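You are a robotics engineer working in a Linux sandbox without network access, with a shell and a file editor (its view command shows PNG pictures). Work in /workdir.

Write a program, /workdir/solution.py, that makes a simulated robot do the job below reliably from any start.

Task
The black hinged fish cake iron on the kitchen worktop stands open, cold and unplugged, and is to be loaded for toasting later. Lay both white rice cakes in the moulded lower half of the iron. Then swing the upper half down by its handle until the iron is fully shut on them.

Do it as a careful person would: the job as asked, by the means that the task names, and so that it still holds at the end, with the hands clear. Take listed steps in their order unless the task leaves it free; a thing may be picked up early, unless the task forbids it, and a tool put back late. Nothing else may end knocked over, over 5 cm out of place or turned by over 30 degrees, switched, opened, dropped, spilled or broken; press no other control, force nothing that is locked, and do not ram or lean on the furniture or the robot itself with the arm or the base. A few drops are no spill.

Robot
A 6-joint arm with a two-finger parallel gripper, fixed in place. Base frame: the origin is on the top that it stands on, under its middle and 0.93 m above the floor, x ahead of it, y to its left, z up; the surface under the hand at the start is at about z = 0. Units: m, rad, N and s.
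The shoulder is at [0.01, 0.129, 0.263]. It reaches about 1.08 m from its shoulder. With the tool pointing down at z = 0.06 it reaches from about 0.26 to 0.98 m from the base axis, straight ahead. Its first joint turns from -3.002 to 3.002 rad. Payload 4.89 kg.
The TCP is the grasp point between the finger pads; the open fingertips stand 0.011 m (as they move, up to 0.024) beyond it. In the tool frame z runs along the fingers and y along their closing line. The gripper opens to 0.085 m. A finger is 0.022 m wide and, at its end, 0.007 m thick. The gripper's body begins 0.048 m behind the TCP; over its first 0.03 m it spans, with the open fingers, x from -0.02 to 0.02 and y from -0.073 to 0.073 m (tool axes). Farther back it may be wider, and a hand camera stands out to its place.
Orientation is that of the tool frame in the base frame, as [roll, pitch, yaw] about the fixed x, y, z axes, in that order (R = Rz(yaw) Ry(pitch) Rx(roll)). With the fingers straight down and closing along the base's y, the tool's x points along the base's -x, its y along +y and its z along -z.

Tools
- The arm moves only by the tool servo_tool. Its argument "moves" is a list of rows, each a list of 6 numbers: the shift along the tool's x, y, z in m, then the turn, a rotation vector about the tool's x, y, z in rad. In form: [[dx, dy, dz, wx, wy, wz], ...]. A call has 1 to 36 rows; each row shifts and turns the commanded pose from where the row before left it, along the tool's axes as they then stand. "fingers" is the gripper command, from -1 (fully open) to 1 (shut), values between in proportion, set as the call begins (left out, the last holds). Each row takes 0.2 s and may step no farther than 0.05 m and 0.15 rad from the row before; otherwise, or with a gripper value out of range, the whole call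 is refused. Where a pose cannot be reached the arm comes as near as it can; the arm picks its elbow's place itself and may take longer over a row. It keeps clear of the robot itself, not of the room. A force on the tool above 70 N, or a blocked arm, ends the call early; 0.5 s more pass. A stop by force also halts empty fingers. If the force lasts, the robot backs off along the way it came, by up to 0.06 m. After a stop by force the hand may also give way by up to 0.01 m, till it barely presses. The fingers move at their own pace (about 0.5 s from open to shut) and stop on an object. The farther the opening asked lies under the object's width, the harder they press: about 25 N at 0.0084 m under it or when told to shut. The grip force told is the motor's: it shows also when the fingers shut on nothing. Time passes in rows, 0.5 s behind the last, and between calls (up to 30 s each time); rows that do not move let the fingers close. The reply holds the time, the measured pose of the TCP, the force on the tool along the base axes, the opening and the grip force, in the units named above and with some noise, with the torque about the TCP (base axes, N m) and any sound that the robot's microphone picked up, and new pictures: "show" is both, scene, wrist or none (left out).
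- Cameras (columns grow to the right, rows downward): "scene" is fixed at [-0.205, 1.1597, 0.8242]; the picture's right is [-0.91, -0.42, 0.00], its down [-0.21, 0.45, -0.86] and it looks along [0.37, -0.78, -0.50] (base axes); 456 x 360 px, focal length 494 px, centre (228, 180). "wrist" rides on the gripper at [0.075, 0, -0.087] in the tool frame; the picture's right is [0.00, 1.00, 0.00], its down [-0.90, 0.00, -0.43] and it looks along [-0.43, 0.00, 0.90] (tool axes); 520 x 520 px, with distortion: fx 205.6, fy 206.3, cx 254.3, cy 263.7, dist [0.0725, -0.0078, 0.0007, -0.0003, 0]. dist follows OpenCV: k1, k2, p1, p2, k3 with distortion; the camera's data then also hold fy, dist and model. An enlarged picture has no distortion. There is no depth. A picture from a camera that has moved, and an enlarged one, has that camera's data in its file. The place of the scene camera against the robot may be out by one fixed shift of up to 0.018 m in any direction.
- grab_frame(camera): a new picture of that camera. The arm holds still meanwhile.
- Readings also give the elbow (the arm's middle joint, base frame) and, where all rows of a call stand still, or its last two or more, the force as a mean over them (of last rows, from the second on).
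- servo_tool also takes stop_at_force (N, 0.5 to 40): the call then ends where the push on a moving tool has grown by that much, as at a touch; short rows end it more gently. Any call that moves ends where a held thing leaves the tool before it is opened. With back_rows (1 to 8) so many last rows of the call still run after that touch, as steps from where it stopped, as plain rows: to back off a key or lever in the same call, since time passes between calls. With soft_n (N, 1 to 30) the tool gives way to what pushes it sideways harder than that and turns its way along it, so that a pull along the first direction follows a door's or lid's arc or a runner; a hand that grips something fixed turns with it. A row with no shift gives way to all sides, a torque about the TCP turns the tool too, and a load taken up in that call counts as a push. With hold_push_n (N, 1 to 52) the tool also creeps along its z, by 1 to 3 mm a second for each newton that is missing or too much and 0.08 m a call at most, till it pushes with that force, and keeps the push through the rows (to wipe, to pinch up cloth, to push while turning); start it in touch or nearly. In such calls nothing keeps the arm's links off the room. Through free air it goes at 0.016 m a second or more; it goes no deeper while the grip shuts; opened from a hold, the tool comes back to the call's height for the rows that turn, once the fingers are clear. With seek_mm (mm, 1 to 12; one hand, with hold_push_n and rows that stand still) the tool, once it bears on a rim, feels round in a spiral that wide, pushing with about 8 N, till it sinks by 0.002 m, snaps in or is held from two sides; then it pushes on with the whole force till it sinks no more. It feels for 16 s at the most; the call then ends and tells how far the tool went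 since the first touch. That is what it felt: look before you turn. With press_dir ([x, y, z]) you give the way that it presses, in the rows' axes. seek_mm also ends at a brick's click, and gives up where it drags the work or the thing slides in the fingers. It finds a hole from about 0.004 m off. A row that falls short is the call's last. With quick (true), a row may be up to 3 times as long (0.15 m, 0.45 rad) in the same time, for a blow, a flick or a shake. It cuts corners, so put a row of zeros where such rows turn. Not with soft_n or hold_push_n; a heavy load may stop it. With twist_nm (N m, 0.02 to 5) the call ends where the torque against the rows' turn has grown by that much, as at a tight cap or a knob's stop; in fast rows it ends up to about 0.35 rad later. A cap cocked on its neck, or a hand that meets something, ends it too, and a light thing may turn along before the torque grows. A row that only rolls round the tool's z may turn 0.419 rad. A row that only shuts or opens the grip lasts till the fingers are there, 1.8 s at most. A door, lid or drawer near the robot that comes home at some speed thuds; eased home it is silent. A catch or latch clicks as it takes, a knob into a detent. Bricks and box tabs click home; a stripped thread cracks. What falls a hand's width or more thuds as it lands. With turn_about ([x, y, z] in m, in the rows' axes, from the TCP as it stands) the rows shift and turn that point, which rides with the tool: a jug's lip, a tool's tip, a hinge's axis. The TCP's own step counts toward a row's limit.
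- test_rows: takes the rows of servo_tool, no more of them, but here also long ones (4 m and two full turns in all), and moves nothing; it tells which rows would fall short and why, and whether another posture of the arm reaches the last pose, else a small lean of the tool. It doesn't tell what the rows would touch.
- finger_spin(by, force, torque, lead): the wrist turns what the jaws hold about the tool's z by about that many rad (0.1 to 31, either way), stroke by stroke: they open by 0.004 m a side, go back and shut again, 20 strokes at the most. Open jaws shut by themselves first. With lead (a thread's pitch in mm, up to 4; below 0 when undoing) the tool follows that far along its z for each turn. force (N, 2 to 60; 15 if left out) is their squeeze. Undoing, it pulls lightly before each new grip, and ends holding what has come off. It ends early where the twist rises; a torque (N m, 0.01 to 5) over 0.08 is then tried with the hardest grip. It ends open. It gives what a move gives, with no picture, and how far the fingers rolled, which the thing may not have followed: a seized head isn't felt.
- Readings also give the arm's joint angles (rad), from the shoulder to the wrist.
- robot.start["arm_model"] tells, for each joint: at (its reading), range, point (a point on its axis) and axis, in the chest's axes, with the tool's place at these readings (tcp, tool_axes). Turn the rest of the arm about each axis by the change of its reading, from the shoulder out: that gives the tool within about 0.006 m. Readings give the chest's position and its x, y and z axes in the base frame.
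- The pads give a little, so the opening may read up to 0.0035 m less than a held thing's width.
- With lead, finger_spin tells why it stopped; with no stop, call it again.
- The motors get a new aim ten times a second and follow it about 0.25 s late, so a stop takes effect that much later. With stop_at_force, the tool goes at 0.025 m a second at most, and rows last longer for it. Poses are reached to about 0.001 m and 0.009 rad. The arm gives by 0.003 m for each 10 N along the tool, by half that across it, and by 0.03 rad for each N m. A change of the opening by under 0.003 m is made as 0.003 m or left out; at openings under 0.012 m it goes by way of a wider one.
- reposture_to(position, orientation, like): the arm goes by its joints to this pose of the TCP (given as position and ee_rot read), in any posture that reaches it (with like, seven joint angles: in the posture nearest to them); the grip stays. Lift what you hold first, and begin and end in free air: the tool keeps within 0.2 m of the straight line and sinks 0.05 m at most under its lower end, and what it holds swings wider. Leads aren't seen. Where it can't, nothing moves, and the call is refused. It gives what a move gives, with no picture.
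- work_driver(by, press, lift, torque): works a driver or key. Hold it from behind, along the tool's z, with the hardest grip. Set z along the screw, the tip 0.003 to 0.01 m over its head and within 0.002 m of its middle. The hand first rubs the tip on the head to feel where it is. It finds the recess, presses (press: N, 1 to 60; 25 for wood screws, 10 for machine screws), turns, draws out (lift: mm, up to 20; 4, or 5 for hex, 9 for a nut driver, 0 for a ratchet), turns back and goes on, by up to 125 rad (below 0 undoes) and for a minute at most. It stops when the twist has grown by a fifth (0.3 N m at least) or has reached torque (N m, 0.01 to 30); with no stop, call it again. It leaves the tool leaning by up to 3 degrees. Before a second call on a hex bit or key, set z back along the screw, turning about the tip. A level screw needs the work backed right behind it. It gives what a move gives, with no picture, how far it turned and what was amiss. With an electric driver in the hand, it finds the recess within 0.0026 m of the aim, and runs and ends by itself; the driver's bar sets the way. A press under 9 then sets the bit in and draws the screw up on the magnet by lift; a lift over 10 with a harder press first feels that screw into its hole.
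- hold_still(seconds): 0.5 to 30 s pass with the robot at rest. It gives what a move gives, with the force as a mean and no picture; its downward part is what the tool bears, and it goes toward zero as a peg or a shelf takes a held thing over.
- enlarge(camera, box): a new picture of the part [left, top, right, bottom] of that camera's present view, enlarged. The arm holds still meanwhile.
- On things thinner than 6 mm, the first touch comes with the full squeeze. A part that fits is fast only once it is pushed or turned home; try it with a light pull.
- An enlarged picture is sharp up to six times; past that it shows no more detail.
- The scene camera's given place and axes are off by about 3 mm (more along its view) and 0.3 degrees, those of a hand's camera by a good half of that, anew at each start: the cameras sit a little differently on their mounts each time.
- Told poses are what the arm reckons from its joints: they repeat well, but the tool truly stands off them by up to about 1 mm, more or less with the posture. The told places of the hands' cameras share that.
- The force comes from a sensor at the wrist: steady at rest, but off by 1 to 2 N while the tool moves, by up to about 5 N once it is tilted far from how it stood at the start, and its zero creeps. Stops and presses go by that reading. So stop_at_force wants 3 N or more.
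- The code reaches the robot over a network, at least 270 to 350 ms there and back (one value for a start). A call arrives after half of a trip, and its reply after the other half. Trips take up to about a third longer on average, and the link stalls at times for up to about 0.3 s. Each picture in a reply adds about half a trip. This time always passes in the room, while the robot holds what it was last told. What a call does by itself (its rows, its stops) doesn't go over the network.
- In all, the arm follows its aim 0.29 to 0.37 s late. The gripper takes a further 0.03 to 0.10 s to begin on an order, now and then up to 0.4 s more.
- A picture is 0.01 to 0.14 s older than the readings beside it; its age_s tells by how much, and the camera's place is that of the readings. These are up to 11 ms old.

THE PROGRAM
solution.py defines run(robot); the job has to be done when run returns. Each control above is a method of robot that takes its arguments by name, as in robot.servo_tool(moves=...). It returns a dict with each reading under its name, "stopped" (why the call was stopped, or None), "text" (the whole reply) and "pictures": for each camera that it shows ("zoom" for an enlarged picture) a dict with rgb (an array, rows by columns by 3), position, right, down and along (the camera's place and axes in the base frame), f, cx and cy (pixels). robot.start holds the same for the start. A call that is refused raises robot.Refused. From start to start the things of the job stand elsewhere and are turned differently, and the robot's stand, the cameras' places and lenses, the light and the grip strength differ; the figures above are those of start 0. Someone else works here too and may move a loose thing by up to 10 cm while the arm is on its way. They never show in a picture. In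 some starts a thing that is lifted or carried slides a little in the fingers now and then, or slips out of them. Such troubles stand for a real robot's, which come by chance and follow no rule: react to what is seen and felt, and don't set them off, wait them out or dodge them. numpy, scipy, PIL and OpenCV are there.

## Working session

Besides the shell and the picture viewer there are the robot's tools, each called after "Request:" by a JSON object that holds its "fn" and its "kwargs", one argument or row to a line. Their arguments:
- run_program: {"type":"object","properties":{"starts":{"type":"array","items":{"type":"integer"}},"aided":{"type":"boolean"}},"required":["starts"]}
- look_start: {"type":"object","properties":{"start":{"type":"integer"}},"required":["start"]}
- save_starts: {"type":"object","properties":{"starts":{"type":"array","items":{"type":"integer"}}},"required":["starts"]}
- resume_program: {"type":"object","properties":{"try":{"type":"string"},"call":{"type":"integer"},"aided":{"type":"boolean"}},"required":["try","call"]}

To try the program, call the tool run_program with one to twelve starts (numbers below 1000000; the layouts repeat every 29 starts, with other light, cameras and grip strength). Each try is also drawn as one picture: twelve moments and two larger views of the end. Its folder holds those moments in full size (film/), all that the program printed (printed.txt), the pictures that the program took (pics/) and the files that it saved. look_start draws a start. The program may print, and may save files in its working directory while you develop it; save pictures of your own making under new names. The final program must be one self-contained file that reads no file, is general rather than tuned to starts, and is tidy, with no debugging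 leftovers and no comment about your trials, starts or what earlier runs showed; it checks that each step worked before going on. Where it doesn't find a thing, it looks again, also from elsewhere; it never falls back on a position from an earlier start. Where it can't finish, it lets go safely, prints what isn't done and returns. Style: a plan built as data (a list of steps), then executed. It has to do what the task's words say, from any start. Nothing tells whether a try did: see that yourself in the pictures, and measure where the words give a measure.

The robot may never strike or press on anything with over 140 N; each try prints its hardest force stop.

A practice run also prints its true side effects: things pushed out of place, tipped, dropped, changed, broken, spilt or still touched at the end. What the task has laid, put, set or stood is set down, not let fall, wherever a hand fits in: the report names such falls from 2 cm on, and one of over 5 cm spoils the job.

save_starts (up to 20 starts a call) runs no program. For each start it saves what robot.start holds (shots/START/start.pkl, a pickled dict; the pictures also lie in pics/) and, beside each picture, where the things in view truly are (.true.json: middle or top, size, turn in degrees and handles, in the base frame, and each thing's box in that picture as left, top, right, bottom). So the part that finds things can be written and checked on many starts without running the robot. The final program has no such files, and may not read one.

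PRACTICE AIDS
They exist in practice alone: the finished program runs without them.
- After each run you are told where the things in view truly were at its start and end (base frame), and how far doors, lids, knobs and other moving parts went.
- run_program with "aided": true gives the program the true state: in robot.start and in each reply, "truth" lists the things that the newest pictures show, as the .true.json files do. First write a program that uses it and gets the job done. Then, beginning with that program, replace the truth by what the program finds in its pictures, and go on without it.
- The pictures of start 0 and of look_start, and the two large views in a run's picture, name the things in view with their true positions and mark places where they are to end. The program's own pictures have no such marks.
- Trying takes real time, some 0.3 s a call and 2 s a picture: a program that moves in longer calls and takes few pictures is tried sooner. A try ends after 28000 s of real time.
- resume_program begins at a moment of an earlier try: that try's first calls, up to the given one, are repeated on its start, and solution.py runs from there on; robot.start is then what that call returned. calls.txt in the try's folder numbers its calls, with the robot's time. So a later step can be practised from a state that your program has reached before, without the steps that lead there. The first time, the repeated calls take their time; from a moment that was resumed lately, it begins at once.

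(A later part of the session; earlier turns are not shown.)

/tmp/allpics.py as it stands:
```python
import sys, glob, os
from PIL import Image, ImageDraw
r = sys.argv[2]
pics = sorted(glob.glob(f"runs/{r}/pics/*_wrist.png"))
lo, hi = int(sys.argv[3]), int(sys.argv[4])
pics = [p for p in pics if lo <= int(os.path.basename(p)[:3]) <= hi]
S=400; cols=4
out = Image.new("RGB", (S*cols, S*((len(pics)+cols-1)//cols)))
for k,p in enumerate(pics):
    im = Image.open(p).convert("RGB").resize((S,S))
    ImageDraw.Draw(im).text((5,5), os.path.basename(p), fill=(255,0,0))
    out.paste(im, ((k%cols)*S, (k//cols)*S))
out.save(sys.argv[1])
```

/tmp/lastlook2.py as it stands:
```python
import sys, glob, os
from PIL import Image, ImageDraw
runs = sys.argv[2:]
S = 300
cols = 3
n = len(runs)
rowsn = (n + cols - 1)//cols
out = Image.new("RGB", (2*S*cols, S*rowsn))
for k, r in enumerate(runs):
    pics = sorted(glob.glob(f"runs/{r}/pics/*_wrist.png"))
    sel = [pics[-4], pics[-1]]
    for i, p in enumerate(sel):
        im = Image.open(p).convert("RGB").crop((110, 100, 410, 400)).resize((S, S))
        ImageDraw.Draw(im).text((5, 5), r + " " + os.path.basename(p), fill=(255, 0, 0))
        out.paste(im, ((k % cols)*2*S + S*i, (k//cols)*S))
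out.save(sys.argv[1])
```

Request:
{"fn": "run_program", "kwargs": {
  "starts": [142,143,144,145,146,147,148,149,150,151,152,153],
  "aided": false
}}

```text
start 142: the program ran to its end; ended at 136 s after 62 calls; force stops 0; side effects: none; picture: runs/029_start142/film.png
truly, at the start (base frame, m): rice cake middle [0.369, 0.403, 0.008], turned -7.0 degrees; fish cake iron top [0.247, 0.29, 0.038], turned -135.0 degrees; rice cake middle [0.3, 0.48, 0.008], turned -82.0 degrees; fish cake iron lid middle [0.333, 0.205, 0.168], turned to 100.0 degrees (shut 0.0, open 100.0); kettle lid middle [0.504, 0.306, 0.174], turned -135.0 degrees; left wall cupboard door middle [0.467, 0.171, 0.76], turned to 0.0 degrees (shut 0.0, open 92.0); electric kettle middle [0.5, 0.302, 0.092], turned -135.0 degrees; electric kettle switch middle [0.556, 0.358, 0.029], turned to 0.1 degrees (shut 0.0, open 18.0)
truly, at the end (base frame, m): rice cake middle [0.276, 0.262, 0.046], turned 45.0 degrees; fish cake iron top [0.248, 0.289, 0.038], turned -135.0 degrees; rice cake middle [0.227, 0.311, 0.046], turned -135.0 degrees; fish cake iron lid middle [0.244, 0.293, 0.078], turned to -0.0 degrees (shut 0.0, open 100.0); fish cake iron bake button middle [0.13, 0.322, 0.042], slid to -0.0 (shut 0.0, open 0.003); fish cake iron middle [0.241, 0.296, 0.035], turned -135.0 degrees; fish cake iron cord middle [0.4, 0.215, 0.03]; kettle lid middle [0.504, 0.306, 0.174], turned -135.0 degrees; toaster oven door middle [0.364, 0.05, 0.123], turned to -0.0 degrees (shut 0.0, open 88.0); electric kettle middle [0.5, 0.302, 0.092], turned -135.0 degrees; fish cake iron plug middle [0.445, 0.177, 0.015], turned -135.0 degrees; kettle base middle [0.504, 0.306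, 0.006], turned -135.0 degrees; kettle base cord middle [0.516, 0.418, 0.008]; electric kettle switch middle [0.556, 0.358, 0.029], turned to 0.1 degrees (shut 0.0, open 18.0); toaster oven heat dial middle [0.228, -0.074, 0.16], turned to 0.0 degrees (shut 0.0, open 210.0); toaster oven timer dial middle [0.228, -0.074, 0.08], turned to 0.0 degrees (shut 0.0, open 270.0)
truly, parts that move: fish cake iron lid turns from 0 (shut) to 100 (open) degrees: 100 at the start, -0 to 100 on the way, -0 at the end; left wall cupboard door turns from 0 (shut) to 92 (open) degrees: 0 at the start, 0 to 0 on the way, 0 at the end; electric kettle switch turns from 0 (shut) to 18 (open) degrees: 0.1 at the start, 0.1 to 0.1 on the way, 0.1 at the end; fish cake iron bake button slides from 0 (shut) to 3 (open) mm: -0 at the start, -0 to -0 on the way, -0 at the end; toaster oven door turns from 0 (shut) to 88 (open) degrees: -0 at the start, -0 to -0 on the way, -0 at the end; toaster oven heat dial turns from 0 (shut) to 210 (open) degrees: 0 at the start, 0 to 0 on the way, 0 at the end; toaster oven timer dial turns from 0 (shut) to 270 (open) degrees: 0 at the start, 0 to 0 on the way, 0 at the end; toaster oven crumb tray slides from 0 (shut) to 150 (open) mm: 0 at the start, 0 to 0 on the way, 0 at the end
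done: find the iron and the rice cakes
done: lay the first rice cake in the mould
done: lay the second rice cake in the mould
done: swing the lid shut by its handle and take the hand clear

start 143: the program ran to its end; ended at 162 s after 80 calls; force stops 0; side effects: none; picture: runs/029_start143/film.png
truly, at the start (base frame, m): rice cake middle [0.312, 0.441, 0.008], turned 52.0 degrees; fish cake iron top [0.247, 0.29, 0.038], turned -135.0 degrees; rice cake middle [0.373, 0.552, 0.008], turned 142.0 degrees; fish cake iron lid middle [0.333, 0.205, 0.168], turned to 100.0 degrees (shut 0.0, open 100.0); kettle lid middle [0.504, 0.306, 0.174], turned -135.0 degrees; fish cake iron bake button middle [0.129, 0.323, 0.042], slid to -0.0 (shut 0.0, open 0.003); fish cake iron middle [0.24, 0.297, 0.035], turned -135.0 degrees
truly, at the end (base frame, m): rice cake middle [0.225, 0.314, 0.046], turned 45.0 degrees; fish cake iron top [0.247, 0.29, 0.038], turned -135.0 degrees; rice cake middle [0.275, 0.265, 0.046], turned -135.0 degrees; fish cake iron lid middle [0.244, 0.294, 0.078], turned to -0.0 degrees (shut 0.0, open 100.0); fish cake iron bake button middle [0.129, 0.323, 0.042], slid to -0.0 (shut 0.0, open 0.003); fish cake iron middle [0.24, 0.297, 0.035], turned -135.0 degrees; fish cake iron cord middle [0.4, 0.215, 0.03]; kettle lid middle [0.504, 0.306, 0.174], turned -135.0 degrees; electric kettle middle [0.5, 0.302, 0.092], turned -135.0 degrees; toaster oven door middle [0.364, 0.05, 0.123], turned to -0.0 degrees (shut 0.0, open 88.0); fish cake iron plug middle [0.445, 0.177, 0.015], turned -135.0 degrees; kettle base middle [0.504, 0.306, 0.006], turned -135.0 degrees; kettle base cord middle [0.516, 0.418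, 0.008]; electric kettle switch middle [0.556, 0.358, 0.029], turned to 0.1 degrees (shut 0.0, open 18.0); toaster oven heat dial middle [0.228, -0.074, 0.16], turned to 0.0 degrees (shut 0.0, open 210.0); toaster oven timer dial middle [0.228, -0.074, 0.08], turned to 0.0 degrees (shut 0.0, open 270.0)
truly, parts that move: fish cake iron lid turns from 0 (shut) to 100 (open) degrees: 100 at the start, -0 to 100 on the way, -0 at the end; fish cake iron bake button slides from 0 (shut) to 3 (open) mm: -0 at the start, -0 to -0 on the way, -0 at the end; toaster oven door turns from 0 (shut) to 88 (open) degrees: -0 at the start, -0 to -0 on the way, -0 at the end; electric kettle switch turns from 0 (shut) to 18 (open) degrees: 0.1 at the start, 0.1 to 0.1 on the way, 0.1 at the end; toaster oven heat dial turns from 0 (shut) to 210 (open) degrees: 0 at the start, 0 to 0 on the way, 0 at the end; toaster oven timer dial turns from 0 (shut) to 270 (open) degrees: 0 at the start, 0 to 0 on the way, 0 at the end; toaster oven crumb tray slides from 0 (shut) to 150 (open) mm: 0 at the start, 0 to 0 on the way, 0 at the end
done: find the iron and the rice cakes
done: lay the first rice cake in the mould
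done: lay the second rice cake in the mould
done: swing the lid shut by its handle and take the hand clear

start 144: the program ran to its end; ended at 128 s after 61 calls; force stops 0; side effects: none; picture: runs/029_start144/film.png
truly, at the start (base frame, m): rice cake middle [0.327, 0.502, 0.008], turned 138.0 degrees; fish cake iron top [0.247, 0.29, 0.038], turned -135.0 degrees; rice cake middle [0.371, 0.415, 0.008], turned -145.0 degrees; fish cake iron lid middle [0.333, 0.205, 0.168], turned to 100.0 degrees (shut 0.0, open 100.0); left wall cupboard door middle [0.467, 0.171, 0.76], turned to 0.0 degrees (shut 0.0, open 92.0); kettle lid middle [0.504, 0.306, 0.174], turned -135.0 degrees
truly, at the end (base frame, m): rice cake middle [0.221, 0.315, 0.046], turned -135.0 degrees; fish cake iron top [0.247, 0.29, 0.038], turned -135.0 degrees; rice cake middle [0.272, 0.265, 0.046], turned -135.0 degrees; fish cake iron lid middle [0.243, 0.294, 0.078], turned to -0.0 degrees (shut 0.0, open 100.0); fish cake iron bake button middle [0.129, 0.323, 0.042], slid to -0.0 (shut 0.0, open 0.003); fish cake iron middle [0.24, 0.297, 0.035], turned -135.0 degrees; fish cake iron cord middle [0.4, 0.215, 0.03]; kettle lid middle [0.504, 0.306, 0.174], turned -135.0 degrees; toaster oven door middle [0.364, 0.05, 0.123], turned to -0.0 degrees (shut 0.0, open 88.0); electric kettle middle [0.5, 0.302, 0.092], turned -135.0 degrees; fish cake iron plug middle [0.445, 0.177, 0.015], turned -135.0 degrees; kettle base middle [0.504, 0.306, 0.006], turned -135.0 degrees; kettle base cord middle [0.516, 0.418, 0.008]; electric kettle switch middle [0.556, 0.358, 0.029], turned to 0.1 degrees (shut 0.0, open 18.0); toaster oven heat dial middle [0.228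, -0.074, 0.16], turned to 0.0 degrees (shut 0.0, open 210.0); toaster oven timer dial middle [0.228, -0.074, 0.08], turned to 0.0 degrees (shut 0.0, open 270.0)
truly, parts that move: fish cake iron lid turns from 0 (shut) to 100 (open) degrees: 100 at the start, -0 to 100 on the way, -0 at the end; left wall cupboard door turns from 0 (shut) to 92 (open) degrees: 0 at the start, 0 to 0 on the way, 0 at the end; fish cake iron bake button slides from 0 (shut) to 3 (open) mm: -0 at the start, -0 to -0 on the way, -0 at the end; toaster oven door turns from 0 (shut) to 88 (open) degrees: -0 at the start, -0 to -0 on the way, -0 at the end; electric kettle switch turns from 0 (shut) to 18 (open) degrees: 0.1 at the start, 0.1 to 0.1 on the way, 0.1 at the end; toaster oven heat dial turns from 0 (shut) to 210 (open) degrees: 0 at the start, 0 to 0 on the way, 0 at the end; toaster oven timer dial turns from 0 (shut) to 270 (open) degrees: 0 at the start, 0 to 0 on the way, 0 at the end; toaster oven crumb tray slides from 0 (shut) to 150 (open) mm: 0 at the start, 0 to 0 on the way, 0 at the end
done: find the iron and the rice cakes
done: lay the first rice cake in the mould
done: lay the second rice cake in the mould
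done: swing the lid shut by its handle and take the hand clear

start 145: the program ran to its end; ended at 136 s after 61 calls; force stops 0; side effects: none; picture: runs/029_start145/film.png
truly, at the start (base frame, m): rice cake middle [0.332, 0.457, 0.008], turned 180.0 degrees; fish cake iron top [0.247, 0.29, 0.038], turned -135.0 degrees; rice cake middle [0.416, 0.384, 0.008], turned 41.0 degrees; fish cake iron lid middle [0.333, 0.205, 0.168], turned to 100.0 degrees (shut 0.0, open 100.0)
truly, at the end (base frame, m): rice cake middle [0.301, 0.274, 0.046], turned -135.0 degrees; fish cake iron top [0.247, 0.29, 0.038], turned -135.0 degrees; rice cake middle [0.23, 0.307, 0.046], turned 45.0 degrees; fish cake iron lid middle [0.243, 0.294, 0.078], turned to -0.0 degrees (shut 0.0, open 100.0); fish cake iron bake button middle [0.129, 0.323, 0.042], slid to -0.0 (shut 0.0, open 0.003); fish cake iron middle [0.24, 0.297, 0.035], turned -135.0 degrees; fish cake iron cord middle [0.4, 0.215, 0.03]; kettle lid middle [0.504, 0.306, 0.174], turned -135.0 degrees; toaster oven door middle [0.364, 0.05, 0.123], turned to -0.0 degrees (shut 0.0, open 88.0); electric kettle middle [0.5, 0.302, 0.092], turned -135.0 degrees; fish cake iron plug middle [0.445, 0.177, 0.015], turned -135.0 degrees; kettle base middle [0.504, 0.306, 0.006], turned -135.0 degrees; kettle base cord middle [0.516, 0.418, 0.008]; electric kettle switch middle [0.556, 0.358, 0.029], turned to 0.1 degrees (shut 0.0, open 18.0); toaster oven timer dial middle [0.228, -0.074, 0.08], turned to 0.0 degrees (shut 0.0, open 270.0); toaster oven crumb tray middle [0.427, -0.022, 0.023], slid to 0.0 (shut 0.0, open 0.15)
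truly, parts that move: fish cake iron lid turns from 0 (shut) to 100 (open) degrees: 100 at the start, -0 to 100 on the way, -0 at the end; fish cake iron bake button slides from 0 (shut) to 3 (open) mm: -0 at the start, -0 to -0 on the way, -0 at the end; toaster oven door turns from 0 (shut) to 88 (open) degrees: -0 at the start, -0 to -0 on the way, -0 at the end; electric kettle switch turns from 0 (shut) to 18 (open) degrees: 0.1 at the start, 0.1 to 0.1 on the way, 0.1 at the end; toaster oven heat dial turns from 0 (shut) to 210 (open) degrees: 0 at the start, 0 to 0 on the way, 0 at the end; toaster oven timer dial turns from 0 (shut) to 270 (open) degrees: 0 at the start, 0 to 0 on the way, 0 at the end; toaster oven crumb tray slides from 0 (shut) to 150 (open) mm: 0 at the start, 0 to 0 on the way, 0 at the end
done: find the iron and the rice cakes
done: lay the first rice cake in the mould
done: lay the second rice cake in the mould
done: swing the lid shut by its handle and take the hand clear

start 146: the program ran to its end; ended at 215 s after 101 calls; force stops 0; side effects: none; picture: runs/029_start146/film.png
truly, at the start (base frame, m): rice cake middle [0.304, 0.446, 0.008], turned -135.0 degrees; fish cake iron top [0.247, 0.29, 0.038], turned -135.0 degrees; rice cake middle [0.39, 0.405, 0.008], turned -95.0 degrees; fish cake iron lid middle [0.333, 0.205, 0.168], turned to 100.0 degrees (shut 0.0, open 100.0)
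truly, at the end (base frame, m): rice cake middle [0.226, 0.31, 0.046], turned -135.0 degrees; fish cake iron top [0.248, 0.29, 0.038], turned -135.0 degrees; rice cake middle [0.273, 0.261, 0.046], turned -135.0 degrees; fish cake iron lid middle [0.244, 0.294, 0.078], turned to -0.0 degrees (shut 0.0, open 100.0); fish cake iron bake button middle [0.129, 0.323, 0.042], slid to -0.0 (shut 0.0, open 0.003); fish cake iron middle [0.24, 0.297, 0.035], turned -135.0 degrees; fish cake iron cord middle [0.4, 0.215, 0.03]; kettle lid middle [0.504, 0.306, 0.174], turned -135.0 degrees; toaster oven door middle [0.364, 0.05, 0.123], turned to -0.0 degrees (shut 0.0, open 88.0); electric kettle middle [0.5, 0.302, 0.092], turned -135.0 degrees; fish cake iron plug middle [0.445, 0.177, 0.015], turned -135.0 degrees; kettle base middle [0.504, 0.306, 0.006], turned -135.0 degrees; kettle base cord middle [0.516, 0.418, 0.008]; electric kettle switch middle [0.556, 0.358, 0.029], turned to 0.1 degrees (shut 0.0, open 18.0); toaster oven heat dial middle [0.228, -0.074, 0.16], turned to 0.0 degrees (shut 0.0, open 210.0); toaster oven timer dial middle [0.228, -0.074, 0.08], turned to 0.0 degrees (shut 0.0, open 270.0)
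truly, parts that move: fish cake iron lid turns from 0 (shut) to 100 (open) degrees: 100 at the start, -0 to 100 on the way, -0 at the end; fish cake iron bake button slides from 0 (shut) to 3 (open) mm: -0 at the start, -0 to -0 on the way, -0 at the end; toaster oven door turns from 0 (shut) to 88 (open) degrees: -0 at the start, -0 to -0 on the way, -0 at the end; electric kettle switch turns from 0 (shut) to 18 (open) degrees: 0.1 at the start, 0.1 to 0.1 on the way, 0.1 at the end; toaster oven heat dial turns from 0 (shut) to 210 (open) degrees: 0 at the start, 0 to 0 on the way, 0 at the end; toaster oven timer dial turns from 0 (shut) to 270 (open) degrees: 0 at the start, 0 to 0 on the way, 0 at the end; toaster oven crumb tray slides from 0 (shut) to 150 (open) mm: 0 at the start, 0 to 0 on the way, 0 at the end
done: find the iron and the rice cakes
done: lay the first rice cake in the mould
done: lay the second rice cake in the mould
done: swing the lid shut by its handle and take the hand clear

start 147: the program ran to its end; ended at 179 s after 85 calls; force stops 0; side effects: none; picture: runs/029_start147/film.png
truly, at the start (base frame, m): rice cake middle [0.317, 0.509, 0.008], turned 12.0 degrees; fish cake iron top [0.247, 0.29, 0.038], turned -135.0 degrees; rice cake middle [0.415, 0.407, 0.008], turned -58.0 degrees; fish cake iron lid middle [0.333, 0.205, 0.168], turned to 100.0 degrees (shut 0.0, open 100.0); kettle lid middle [0.504, 0.306, 0.174], turned -135.0 degrees; fish cake iron middle [0.24, 0.297, 0.035], turned -135.0 degrees; electric kettle middle [0.5, 0.302, 0.092], turned -135.0 degrees; fish cake iron bake button middle [0.129, 0.323, 0.042], slid to -0.0 (shut 0.0, open 0.003); kettle base cord middle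 [0.516, 0.418, 0.008]; electric kettle switch middle [0.556, 0.358, 0.029], turned to 0.1 degrees (shut 0.0, open 18.0); fish cake iron cord middle [0.4, 0.215, 0.03]; kettle base middle [0.504, 0.306, 0.006], turned -135.0 degrees
truly, at the end (base frame, m): rice cake middle [0.274, 0.264, 0.046], turned 45.0 degrees; fish cake iron top [0.247, 0.29, 0.038], turned -135.0 degrees; rice cake middle [0.218, 0.319, 0.046], turned -135.0 degrees; fish cake iron lid middle [0.244, 0.294, 0.078], turned to -0.0 degrees (shut 0.0, open 100.0); fish cake iron bake button middle [0.129, 0.323, 0.042], slid to -0.0 (shut 0.0, open 0.003); fish cake iron middle [0.24, 0.297, 0.035], turned -135.0 degrees; fish cake iron cord middle [0.4, 0.215, 0.03]; kettle lid middle [0.504, 0.306, 0.174], turned -135.0 degrees; toaster oven door middle [0.364, 0.05, 0.123], turned to -0.0 degrees (shut 0.0, open 88.0); electric kettle middle [0.5, 0.302, 0.092], turned -135.0 degrees; fish cake iron plug middle [0.445, 0.177, 0.015], turned -135.0 degrees; kettle base middle [0.504, 0.306, 0.006], turned -135.0 degrees; kettle base cord middle [0.516, 0.418, 0.008]; electric kettle switch middle [0.556, 0.358, 0.029], turned to 0.1 degrees (shut 0.0, open 18.0); toaster oven heat dial middle [0.228, -0.074, 0.16], turned to 0.0 degrees (shut 0.0, open 210.0); toaster oven timer dial middle [0.228, -0.074, 0.08], turned to 0.0 degrees (shut 0.0, open 270.0)
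truly, parts that move: fish cake iron lid turns from 0 (shut) to 100 (open) degrees: 100 at the start, -0 to 100 on the way, -0 at the end; fish cake iron bake button slides from 0 (shut) to 3 (open) mm: -0 at the start, -0 to -0 on the way, -0 at the end; electric kettle switch turns from 0 (shut) to 18 (open) degrees: 0.1 at the start, 0.1 to 0.1 on the way, 0.1 at the end; toaster oven door turns from 0 (shut) to 88 (open) degrees: -0 at the start, -0 to -0 on the way, -0 at the end; toaster oven heat dial turns from 0 (shut) to 210 (open) degrees: 0 at the start, 0 to 0 on the way, 0 at the end; toaster oven timer dial turns from 0 (shut) to 270 (open) degrees: 0 at the start, 0 to 0 on the way, 0 at the end; toaster oven crumb tray slides from 0 (shut) to 150 (open) mm: 0 at the start, 0 to 0 on the way, 0 at the end
done: find the iron and the rice cakes
done: lay the first rice cake in the mould
done: lay the second rice cake in the mould
done: swing the lid shut by its handle and take the hand clear

start 148: the program ran to its end; ended at 128 s after 61 calls; force stops 0; side effects: none; picture: runs/029_start148/film.png
truly, at the start (base frame, m): rice cake middle [0.326, 0.46, 0.008], turned 173.0 degrees; fish cake iron top [0.247, 0.29, 0.038], turned -135.0 degrees; rice cake middle [0.388, 0.384, 0.008], turned -28.0 degrees; fish cake iron lid middle [0.333, 0.205, 0.168], turned to 100.0 degrees (shut 0.0, open 100.0); kettle lid middle [0.504, 0.306, 0.174], turned -135.0 degrees; fish cake iron middle [0.24, 0.297, 0.035], turned -135.0 degrees; electric kettle middle [0.5, 0.302, 0.092], turned -135.0 degrees; fish cake iron bake button middle [0.129, 0.323, 0.042], slid to -0.0 (shut 0.0, open 0.003); kettle base cord middle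 [0.516, 0.418, 0.008]; electric kettle switch middle [0.556, 0.358, 0.029], turned to 0.1 degrees (shut 0.0, open 18.0); fish cake iron cord middle [0.4, 0.215, 0.03]; kettle base middle [0.504, 0.306, 0.006], turned -135.0 degrees
truly, at the end (base frame, m): rice cake middle [0.271, 0.264, 0.046], turned -135.0 degrees; fish cake iron top [0.247, 0.29, 0.038], turned -135.0 degrees; rice cake middle [0.222, 0.31, 0.046], turned 45.0 degrees; fish cake iron lid middle [0.243, 0.294, 0.078], turned to -0.0 degrees (shut 0.0, open 100.0); fish cake iron bake button middle [0.129, 0.323, 0.042], slid to -0.0 (shut 0.0, open 0.003); fish cake iron middle [0.24, 0.297, 0.035], turned -135.0 degrees; fish cake iron cord middle [0.4, 0.215, 0.03]; kettle lid middle [0.504, 0.306, 0.174], turned -135.0 degrees; toaster oven door middle [0.364, 0.05, 0.123], turned to -0.0 degrees (shut 0.0, open 88.0); electric kettle middle [0.5, 0.302, 0.092], turned -135.0 degrees; fish cake iron plug middle [0.445, 0.177, 0.015], turned -135.0 degrees; kettle base middle [0.504, 0.306, 0.006], turned -135.0 degrees; kettle base cord middle [0.516, 0.418, 0.008]; electric kettle switch middle [0.556, 0.358, 0.029], turned to 0.1 degrees (shut 0.0, open 18.0); toaster oven heat dial middle [0.228, -0.074, 0.16], turned to 0.0 degrees (shut 0.0, open 210.0); toaster oven timer dial middle [0.228, -0.074, 0.08], turned to 0.0 degrees (shut 0.0, open 270.0)
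truly, parts that move: fish cake iron lid turns from 0 (shut) to 100 (open) degrees: 100 at the start, -0 to 100 on the way, -0 at the end; fish cake iron bake button slides from 0 (shut) to 3 (open) mm: -0 at the start, -0 to -0 on the way, -0 at the end; electric kettle switch turns from 0 (shut) to 18 (open) degrees: 0.1 at the start, 0.1 to 0.1 on the way, 0.1 at the end; toaster oven door turns from 0 (shut) to 88 (open) degrees: -0 at the start, -0 to -0 on the way, -0 at the end; toaster oven heat dial turns from 0 (shut) to 210 (open) degrees: 0 at the start, 0 to 0 on the way, 0 at the end; toaster oven timer dial turns from 0 (shut) to 270 (open) degrees: 0 at the start, 0 to 0 on the way, 0 at the end; toaster oven crumb tray slides from 0 (shut) to 150 (open) mm: 0 at the start, 0 to 0 on the way, 0 at the end
done: find the iron and the rice cakes
done: lay the first rice cake in the mould
done: lay the second rice cake in the mould
done: swing the lid shut by its handle and take the hand clear

start 149: the program ran to its end; ended at 127 s after 63 calls; force stops 0; side effects: none; picture: runs/029_start149/film.png
truly, at the start (base frame, m): rice cake middle [0.37, 0.419, 0.008], turned -155.0 degrees; fish cake iron top [0.247, 0.29, 0.038], turned -135.0 degrees; rice cake middle [0.382, 0.547, 0.008], turned 67.0 degrees; fish cake iron lid middle [0.333, 0.205, 0.168], turned to 100.0 degrees (shut 0.0, open 100.0); left wall cupboard door middle [0.467, 0.171, 0.76], turned to 0.0 degrees (shut 0.0, open 92.0); kettle lid middle [0.504, 0.306, 0.174], turned -135.0 degrees
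truly, at the end (base frame, m): rice cake middle [0.273, 0.263, 0.046], turned -135.0 degrees; fish cake iron top [0.247, 0.29, 0.038], turned -135.0 degrees; rice cake middle [0.22, 0.316, 0.046], turned 45.0 degrees; fish cake iron lid middle [0.244, 0.294, 0.078], turned to -0.0 degrees (shut 0.0, open 100.0); fish cake iron bake button middle [0.129, 0.323, 0.042], slid to -0.0 (shut 0.0, open 0.003); fish cake iron middle [0.24, 0.297, 0.035], turned -135.0 degrees; fish cake iron cord middle [0.4, 0.215, 0.03]; kettle lid middle [0.504, 0.306, 0.174], turned -135.0 degrees; toaster oven door middle [0.364, 0.05, 0.123], turned to -0.0 degrees (shut 0.0, open 88.0); electric kettle middle [0.5, 0.302, 0.092], turned -135.0 degrees; fish cake iron plug middle [0.445, 0.177, 0.015], turned -135.0 degrees; kettle base middle [0.504, 0.306, 0.006], turned -135.0 degrees; kettle base cord middle [0.516, 0.418, 0.008]; electric kettle switch middle [0.556, 0.358, 0.029], turned to 0.1 degrees (shut 0.0, open 18.0); toaster oven heat dial middle [0.228, -0.074, 0.16], turned to 0.0 degrees (shut 0.0, open 210.0); toaster oven timer dial middle [0.228, -0.074, 0.08], turned to 0.0 degrees (shut 0.0, open 270.0)
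truly, parts that move: fish cake iron lid turns from 0 (shut) to 100 (open) degrees: 100 at the start, -0 to 100 on the way, -0 at the end; left wall cupboard door turns from 0 (shut) to 92 (open) degrees: 0 at the start, 0 to 0 on the way, 0 at the end; fish cake iron bake button slides from 0 (shut) to 3 (open) mm: -0 at the start, -0 to -0 on the way, -0 at the end; toaster oven door turns from 0 (shut) to 88 (open) degrees: -0 at the start, -0 to -0 on the way, -0 at the end; electric kettle switch turns from 0 (shut) to 18 (open) degrees: 0.1 at the start, 0.1 to 0.1 on the way, 0.1 at the end; toaster oven heat dial turns from 0 (shut) to 210 (open) degrees: 0 at the start, 0 to 0 on the way, 0 at the end; toaster oven timer dial turns from 0 (shut) to 270 (open) degrees: 0 at the start, 0 to 0 on the way, 0 at the end; toaster oven crumb tray slides from 0 (shut) to 150 (open) mm: 0 at the start, 0 to 0 on the way, 0 at the end
done: find the iron and the rice cakes
done: lay the first rice cake in the mould
done: lay the second rice cake in the mould
done: swing the lid shut by its handle and take the hand clear

start 150: the program ran to its end; ended at 139 s after 61 calls; force stops 0; side effects: none; picture: runs/029_start150/film.png
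truly, at the start (base frame, m): rice cake middle [0.355, 0.539, 0.008], turned 21.0 degrees; fish cake iron top [0.247, 0.29, 0.038], turned -135.0 degrees; rice cake middle [0.38, 0.429, 0.008], turned 131.0 degrees; fish cake iron lid middle [0.333, 0.205, 0.168], turned to 100.0 degrees (shut 0.0, open 100.0); kettle lid middle [0.504, 0.306, 0.174], turned -135.0 degrees; left wall cupboard door middle [0.467, 0.171, 0.76], turned to 0.0 degrees (shut 0.0, open 92.0); electric kettle middle [0.5, 0.302, 0.092], turned -135.0 degrees
truly, at the end (base frame, m): rice cake middle [0.269, 0.265, 0.046], turned 45.0 degrees; fish cake iron top [0.247, 0.29, 0.038], turned -135.0 degrees; rice cake middle [0.22, 0.314, 0.046], turned -135.0 degrees; fish cake iron lid middle [0.244, 0.294, 0.078], turned to -0.0 degrees (shut 0.0, open 100.0); fish cake iron bake button middle [0.129, 0.323, 0.042], slid to -0.0 (shut 0.0, open 0.003); fish cake iron middle [0.24, 0.297, 0.035], turned -135.0 degrees; fish cake iron cord middle [0.4, 0.215, 0.03]; kettle lid middle [0.504, 0.306, 0.174], turned -135.0 degrees; toaster oven door middle [0.364, 0.05, 0.123], turned to -0.0 degrees (shut 0.0, open 88.0); electric kettle middle [0.5, 0.302, 0.092], turned -135.0 degrees; fish cake iron plug middle [0.445, 0.177, 0.015], turned -135.0 degrees; kettle base middle [0.504, 0.306, 0.006], turned -135.0 degrees; kettle base cord middle [0.516, 0.418, 0.008]; electric kettle switch middle [0.556, 0.358, 0.029], turned to 0.1 degrees (shut 0.0, open 18.0); toaster oven heat dial middle [0.228, -0.074, 0.16], turned to 0.0 degrees (shut 0.0, open 210.0); toaster oven timer dial middle [0.228, -0.074, 0.08], turned to 0.0 degrees (shut 0.0, open 270.0)
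truly, parts that move: fish cake iron lid turns from 0 (shut) to 100 (open) degrees: 100 at the start, -0 to 100 on the way, -0 at the end; left wall cupboard door turns from 0 (shut) to 92 (open) degrees: 0 at the start, 0 to 0 on the way, 0 at the end; fish cake iron bake button slides from 0 (shut) to 3 (open) mm: -0 at the start, -0 to -0 on the way, -0 at the end; toaster oven door turns from 0 (shut) to 88 (open) degrees: -0 at the start, -0 to -0 on the way, -0 at the end; electric kettle switch turns from 0 (shut) to 18 (open) degrees: 0.1 at the start, 0.1 to 0.1 on the way, 0.1 at the end; toaster oven heat dial turns from 0 (shut) to 210 (open) degrees: 0 at the start, 0 to 0 on the way, 0 at the end; toaster oven timer dial turns from 0 (shut) to 270 (open) degrees: 0 at the start, 0 to 0 on the way, 0 at the end; toaster oven crumb tray slides from 0 (shut) to 150 (open) mm: 0 at the start, 0 to 0 on the way, 0 at the end
done: find the iron and the rice cakes
done: lay the first rice cake in the mould
done: lay the second rice cake in the mould
done: swing the lid shut by its handle and take the hand clear

start 151: the program ran to its end; ended at 187 s after 80 calls; force stops 0; side effects: none; picture: runs/029_start151/film.png
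truly, at the start (base frame, m): rice cake middle [0.409, 0.38, 0.008], turned 150.0 degrees; fish cake iron top [0.247, 0.29, 0.038], turned -135.0 degrees; rice cake middle [0.327, 0.523, 0.008], turned 42.0 degrees; fish cake iron lid middle [0.333, 0.205, 0.168], turned to 100.0 degrees (shut 0.0, open 100.0)
truly, at the end (base frame, m): rice cake middle [0.23, 0.308, 0.046], turned -135.0 degrees; fish cake iron top [0.248, 0.289, 0.038], turned -135.0 degrees; rice cake middle [0.279, 0.26, 0.046], turned 45.0 degrees; fish cake iron lid middle [0.244, 0.293, 0.078], turned to -0.0 degrees (shut 0.0, open 100.0); fish cake iron bake button middle [0.13, 0.323, 0.042], slid to -0.0 (shut 0.0, open 0.003); fish cake iron middle [0.241, 0.296, 0.035], turned -135.0 degrees; fish cake iron cord middle [0.4, 0.214, 0.03]; kettle lid middle [0.504, 0.306, 0.174], turned -135.0 degrees; toaster oven door middle [0.364, 0.05, 0.123], turned to -0.0 degrees (shut 0.0, open 88.0); electric kettle middle [0.5, 0.302, 0.092], turned -135.0 degrees; fish cake iron plug middle [0.445, 0.177, 0.015], turned -135.0 degrees; kettle base middle [0.504, 0.306, 0.006], turned -135.0 degrees; kettle base cord middle [0.516, 0.418, 0.008]; electric kettle switch middle [0.556, 0.358, 0.029], turned to 0.1 degrees (shut 0.0, open 18.0); toaster oven crumb tray middle [0.427, -0.022, 0.023], slid to 0.0 (shut 0.0, open 0.15)
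truly, parts that move: fish cake iron lid turns from 0 (shut) to 100 (open) degrees: 100 at the start, -0 to 100 on the way, -0 at the end; fish cake iron bake button slides from 0 (shut) to 3 (open) mm: -0 at the start, -0 to -0 on the way, -0 at the end; toaster oven door turns from 0 (shut) to 88 (open) degrees: -0 at the start, -0 to -0 on the way, -0 at the end; electric kettle switch turns from 0 (shut) to 18 (open) degrees: 0.1 at the start, 0.1 to 0.1 on the way, 0.1 at the end; toaster oven heat dial turns from 0 (shut) to 210 (open) degrees: 0 at the start, 0 to 0 on the way, 0 at the end; toaster oven timer dial turns from 0 (shut) to 270 (open) degrees: 0 at the start, 0 to 0 on the way, 0 at the end; toaster oven crumb tray slides from 0 (shut) to 150 (open) mm: 0 at the start, 0 to 0 on the way, 0 at the end
done: find the iron and the rice cakes
done: lay the first rice cake in the mould
done: lay the second rice cake in the mould
done: swing the lid shut by its handle and take the hand clear

start 152: the program ran to its end; ended at 168 s after 80 calls; force stops 0; side effects: none; picture: runs/029_start152/film.png
truly, at the start (base frame, m): rice cake middle [0.332, 0.426, 0.008], turned -93.0 degrees; fish cake iron top [0.247, 0.29, 0.038], turned -135.0 degrees; rice cake middle [0.354, 0.516, 0.008], turned -135.0 degrees; fish cake iron lid middle [0.333, 0.205, 0.168], turned to 100.0 degrees (shut 0.0, open 100.0); kettle lid middle [0.504, 0.306, 0.174], turned -135.0 degrees; toaster oven door middle [0.364, 0.05, 0.123], turned to -0.0 degrees (shut 0.0, open 88.0); fish cake iron cord middle [0.4, 0.215, 0.03]; fish cake iron middle [0.24, 0.297, 0.035], turned -135.0 degrees; electric kettle middle [0.5, 0.302, 0.092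], turned -135.0 degrees; fish cake iron bake button middle [0.129, 0.323, 0.042], slid to -0.0 (shut 0.0, open 0.003); toaster oven heat dial middle [0.228, -0.074, 0.16], turned to 0.0 degrees (shut 0.0, open 210.0); kettle base middle [0.504, 0.306, 0.006], turned -135.0 degrees; left wall cupboard door middle [0.467, 0.171, 0.76], turned to 0.0 degrees (shut 0.0, open 92.0); electric kettle switch middle [0.556, 0.358, 0.029], turned to 0.1 degrees (shut 0.0, open 18.0); kettle base cord middle [0.516, 0.418, 0.008]
truly, at the end (base frame, m): rice cake middle [0.222, 0.312, 0.046], turned -134.0 degrees; fish cake iron top [0.247, 0.29, 0.038], turned -135.0 degrees; rice cake middle [0.273, 0.261, 0.046], turned -135.0 degrees; fish cake iron lid middle [0.243, 0.294, 0.078], turned to -0.0 degrees (shut 0.0, open 100.0); fish cake iron bake button middle [0.129, 0.322, 0.042], slid to -0.0 (shut 0.0, open 0.003); fish cake iron middle [0.24, 0.297, 0.035], turned -135.0 degrees; fish cake iron cord middle [0.4, 0.215, 0.03]; kettle lid middle [0.504, 0.306, 0.174], turned -135.0 degrees; toaster oven door middle [0.364, 0.05, 0.123], turned to -0.0 degrees (shut 0.0, open 88.0); electric kettle middle [0.5, 0.302, 0.092], turned -135.0 degrees; fish cake iron plug middle [0.445, 0.177, 0.015], turned -135.0 degrees; kettle base middle [0.504, 0.306, 0.006], turned -135.0 degrees; kettle base cord middle [0.516, 0.418, 0.008]; electric kettle switch middle [0.556, 0.358, 0.029], turned to 0.1 degrees (shut 0.0, open 18.0); toaster oven heat dial middle [0.228, -0.074, 0.16], turned to 0.0 degrees (shut 0.0, open 210.0); toaster oven timer dial middle [0.228, -0.074, 0.08], turned to 0.0 degrees (shut 0.0, open 270.0)
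truly, parts that move: fish cake iron lid turns from 0 (shut) to 100 (open) degrees: 100 at the start, -0 to 100 on the way, -0 at the end; toaster oven door turns from 0 (shut) to 88 (open) degrees: -0 at the start, -0 to -0 on the way, -0 at the end; fish cake iron bake button slides from 0 (shut) to 3 (open) mm: -0 at the start, -0 to -0 on the way, -0 at the end; toaster oven heat dial turns from 0 (shut) to 210 (open) degrees: 0 at the start, 0 to 0 on the way, 0 at the end; left wall cupboard door turns from 0 (shut) to 92 (open) degrees: 0 at the start, 0 to 0 on the way, 0 at the end; electric kettle switch turns from 0 (shut) to 18 (open) degrees: 0.1 at the start, 0.1 to 0.1 on the way, 0.1 at the end; toaster oven timer dial turns from 0 (shut) to 270 (open) degrees: 0 at the start, 0 to 0 on the way, 0 at the end; toaster oven crumb tray slides from 0 (shut) to 150 (open) mm: 0 at the start, 0 to 0 on the way, 0 at the end
done: find the iron and the rice cakes
done: lay the first rice cake in the mould
done: lay the second rice cake in the mould
done: swing the lid shut by its handle and take the hand clear

start 153: the program ran to its end; ended at 129 s after 61 calls; force stops 0; side effects: none; picture: runs/029_start153/film.png
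truly, at the start (base frame, m): rice cake middle [0.364, 0.393, 0.008], turned -33.0 degrees; fish cake iron top [0.247, 0.29, 0.038], turned -135.0 degrees; rice cake middle [0.375, 0.547, 0.008], turned 165.0 degrees; fish cake iron lid middle [0.333, 0.205, 0.168], turned to 100.0 degrees (shut 0.0, open 100.0); kettle lid middle [0.504, 0.306, 0.174], turned -135.0 degrees; fish cake iron middle [0.24, 0.297, 0.035], turned -135.0 degrees; electric kettle middle [0.5, 0.302, 0.092], turned -135.0 degrees; fish cake iron bake button middle [0.129, 0.323, 0.042], slid to -0.0 (shut 0.0, open 0.003)
truly, at the end (base frame, m): rice cake middle [0.272, 0.265, 0.046], turned 45.0 degrees; fish cake iron top [0.247, 0.29, 0.038], turned -135.0 degrees; rice cake middle [0.223, 0.313, 0.046], turned -135.0 degrees; fish cake iron lid middle [0.243, 0.294, 0.078], turned to -0.0 degrees (shut 0.0, open 100.0); fish cake iron bake button middle [0.129, 0.323, 0.042], slid to -0.0 (shut 0.0, open 0.003); fish cake iron middle [0.24, 0.297, 0.035], turned -135.0 degrees; fish cake iron cord middle [0.4, 0.215, 0.03]; kettle lid middle [0.504, 0.306, 0.174], turned -135.0 degrees; toaster oven door middle [0.364, 0.05, 0.123], turned to -0.0 degrees (shut 0.0, open 88.0); electric kettle middle [0.5, 0.302, 0.092], turned -135.0 degrees; fish cake iron plug middle [0.445, 0.177, 0.015], turned -135.0 degrees; kettle base middle [0.504, 0.306, 0.006], turned -135.0 degrees; kettle base cord middle [0.516, 0.418, 0.008]; electric kettle switch middle [0.556, 0.358, 0.029], turned to 0.1 degrees (shut 0.0, open 18.0); toaster oven heat dial middle [0.228, -0.074, 0.16], turned to 0.0 degrees (shut 0.0, open 210.0); toaster oven timer dial middle [0.228, -0.074, 0.08], turned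 to 0.0 degrees (shut 0.0, open 270.0)
truly, parts that move: fish cake iron lid turns from 0 (shut) to 100 (open) degrees: 100 at the start, -0 to 100 on the way, -0 at the end; fish cake iron bake button slides from 0 (shut) to 3 (open) mm: -0 at the start, -0 to -0 on the way, -0 at the end; toaster oven door turns from 0 (shut) to 88 (open) degrees: -0 at the start, -0 to -0 on the way, -0 at the end; electric kettle switch turns from 0 (shut) to 18 (open) degrees: 0.1 at the start, 0.1 to 0.1 on the way, 0.1 at the end; toaster oven heat dial turns from 0 (shut) to 210 (open) degrees: 0 at the start, 0 to 0 on the way, 0 at the end; toaster oven timer dial turns from 0 (shut) to 270 (open) degrees: 0 at the start, 0 to 0 on the way, 0 at the end; toaster oven crumb tray slides from 0 (shut) to 150 (open) mm: 0 at the start, 0 to 0 on the way, 0 at the end
done: find the iron and the rice cakes
done: lay the first rice cake in the mould
done: lay the second rice cake in the mould
done: swing the lid shut by its handle and take the hand clear
```

```bash
cd /workdir && python /tmp/lastlook2.py /tmp/last_e.png $(ls runs | grep '^029_'); python /tmp/allpics.py /tmp/p145.png 029_start145 25 70; md5sum solution.py runs/029_start153/solution.py
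```

```text
20783c6a679cc7837be05ebf3704223f  solution.py
20783c6a679cc7837be05ebf3704223f  runs/029_start153/solution.py
```

View /tmp/last_e.png

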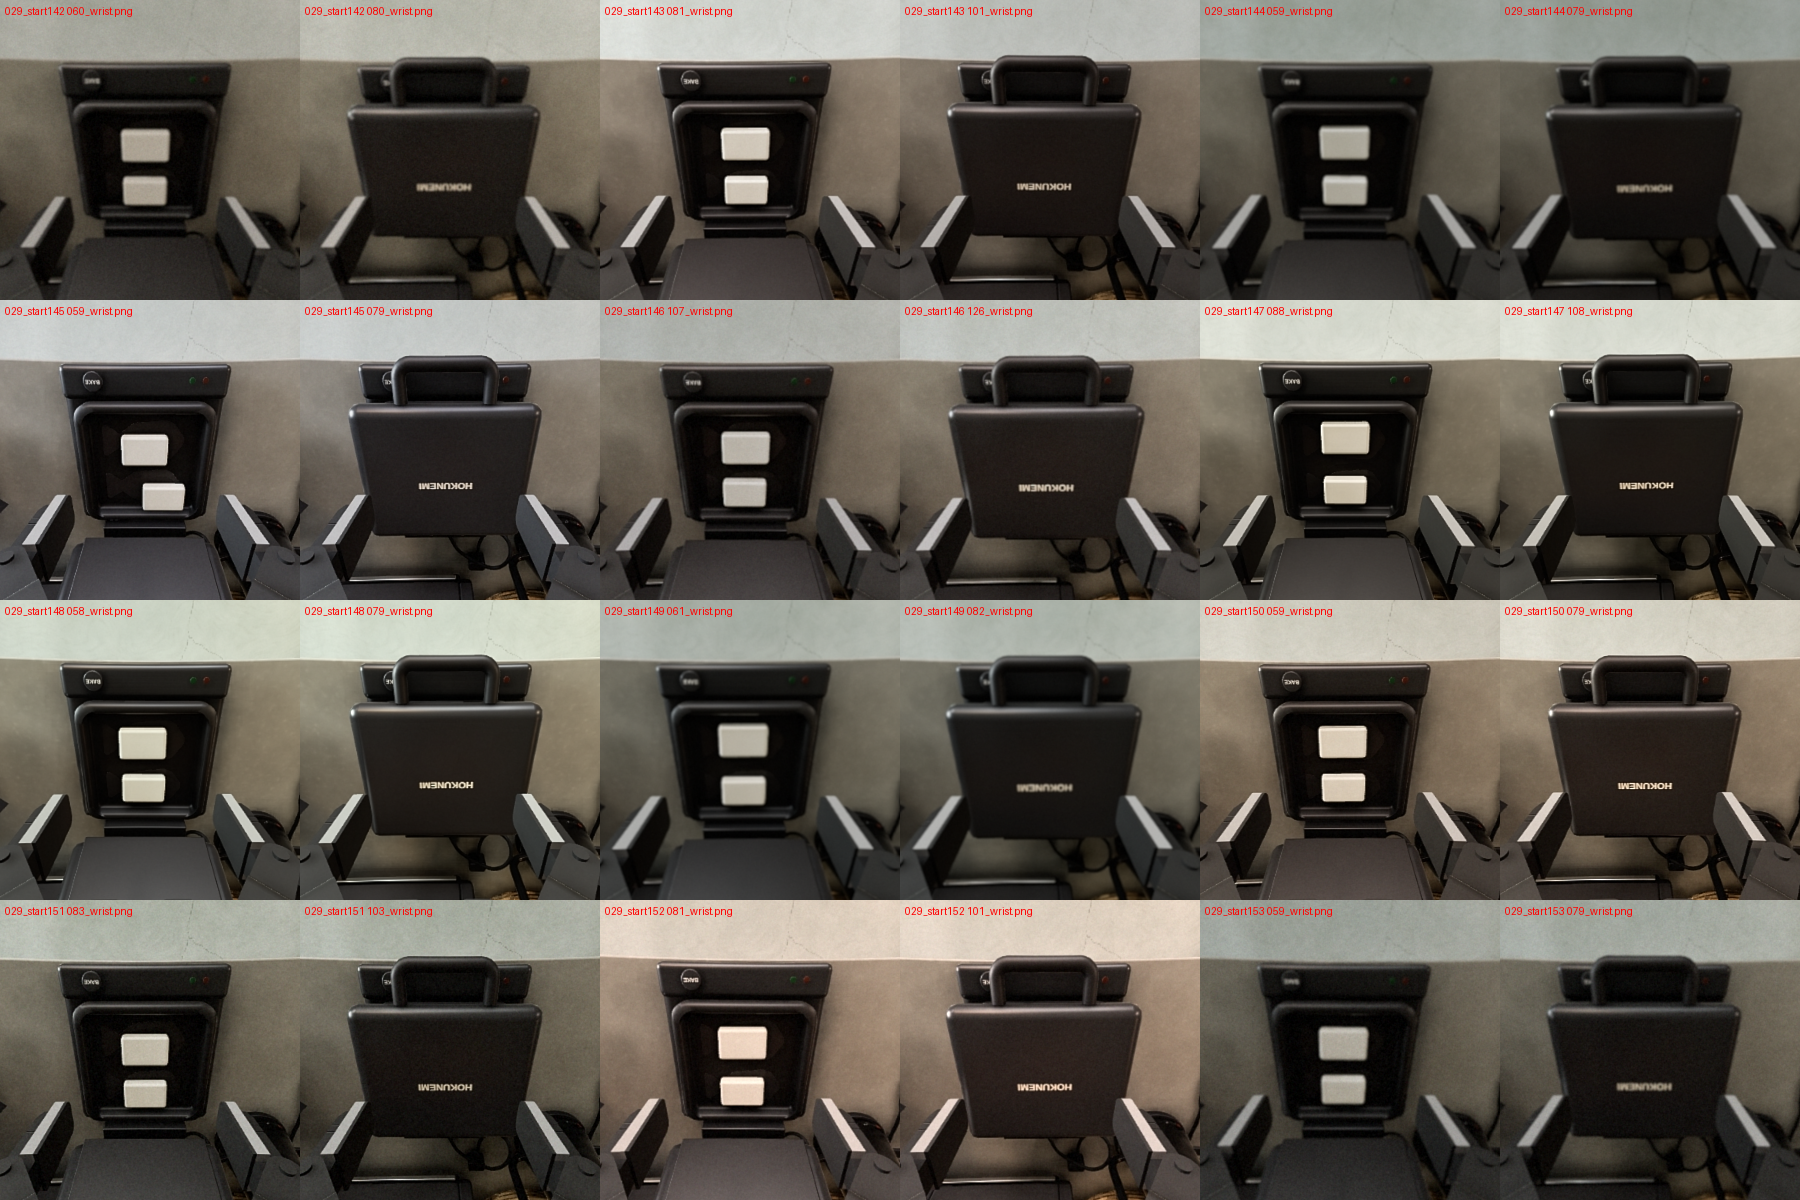

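View /tmp/p145.png

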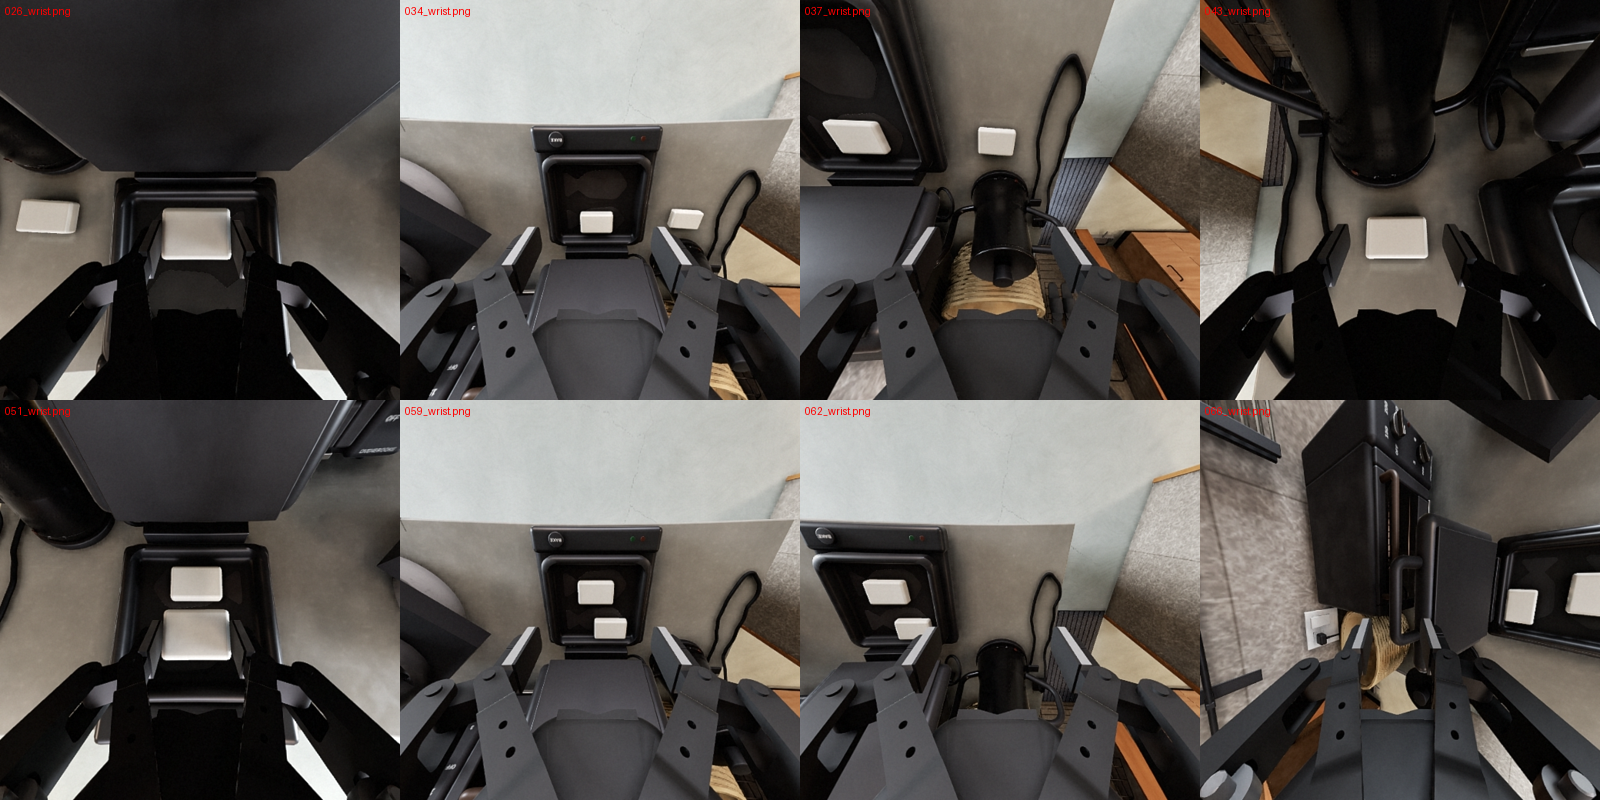

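```bash
cd /workdir && cp solution.py /tmp/solution_final.py && sed -n 36,48p runs/029_start145/calls.txt && cat > solution.py <<'EOF'
def run(robot):
    r = robot.grab_frame(camera="wrist")
    t = r.get("truth") or []
    t = t.get("things", t) if isinstance(t, dict) else t
    print("TCP", robot.start["position"], robot.start["ee_rot"], "width", robot.start["width"], "force", robot.start["wrist_force"])
    print("CAKES", [(x["centre"], x.get("yaw")) for x in t if x["name"] == "rice cake"])
EOF
```

```text
36 77.5 s servo_tool
37 77.9 s test_rows
38 80.9 s servo_tool
39 81.3 s grab_frame
40 85.8 s servo_tool
41 87.8 s servo_tool
42 89.5 s servo_tool
43 90.0 s test_rows
44 97.0 s servo_tool
45 97.4 s grab_frame
46 99.1 s test_rows
47 101.6 s servo_tool
48 102.0 s grab_frame
```

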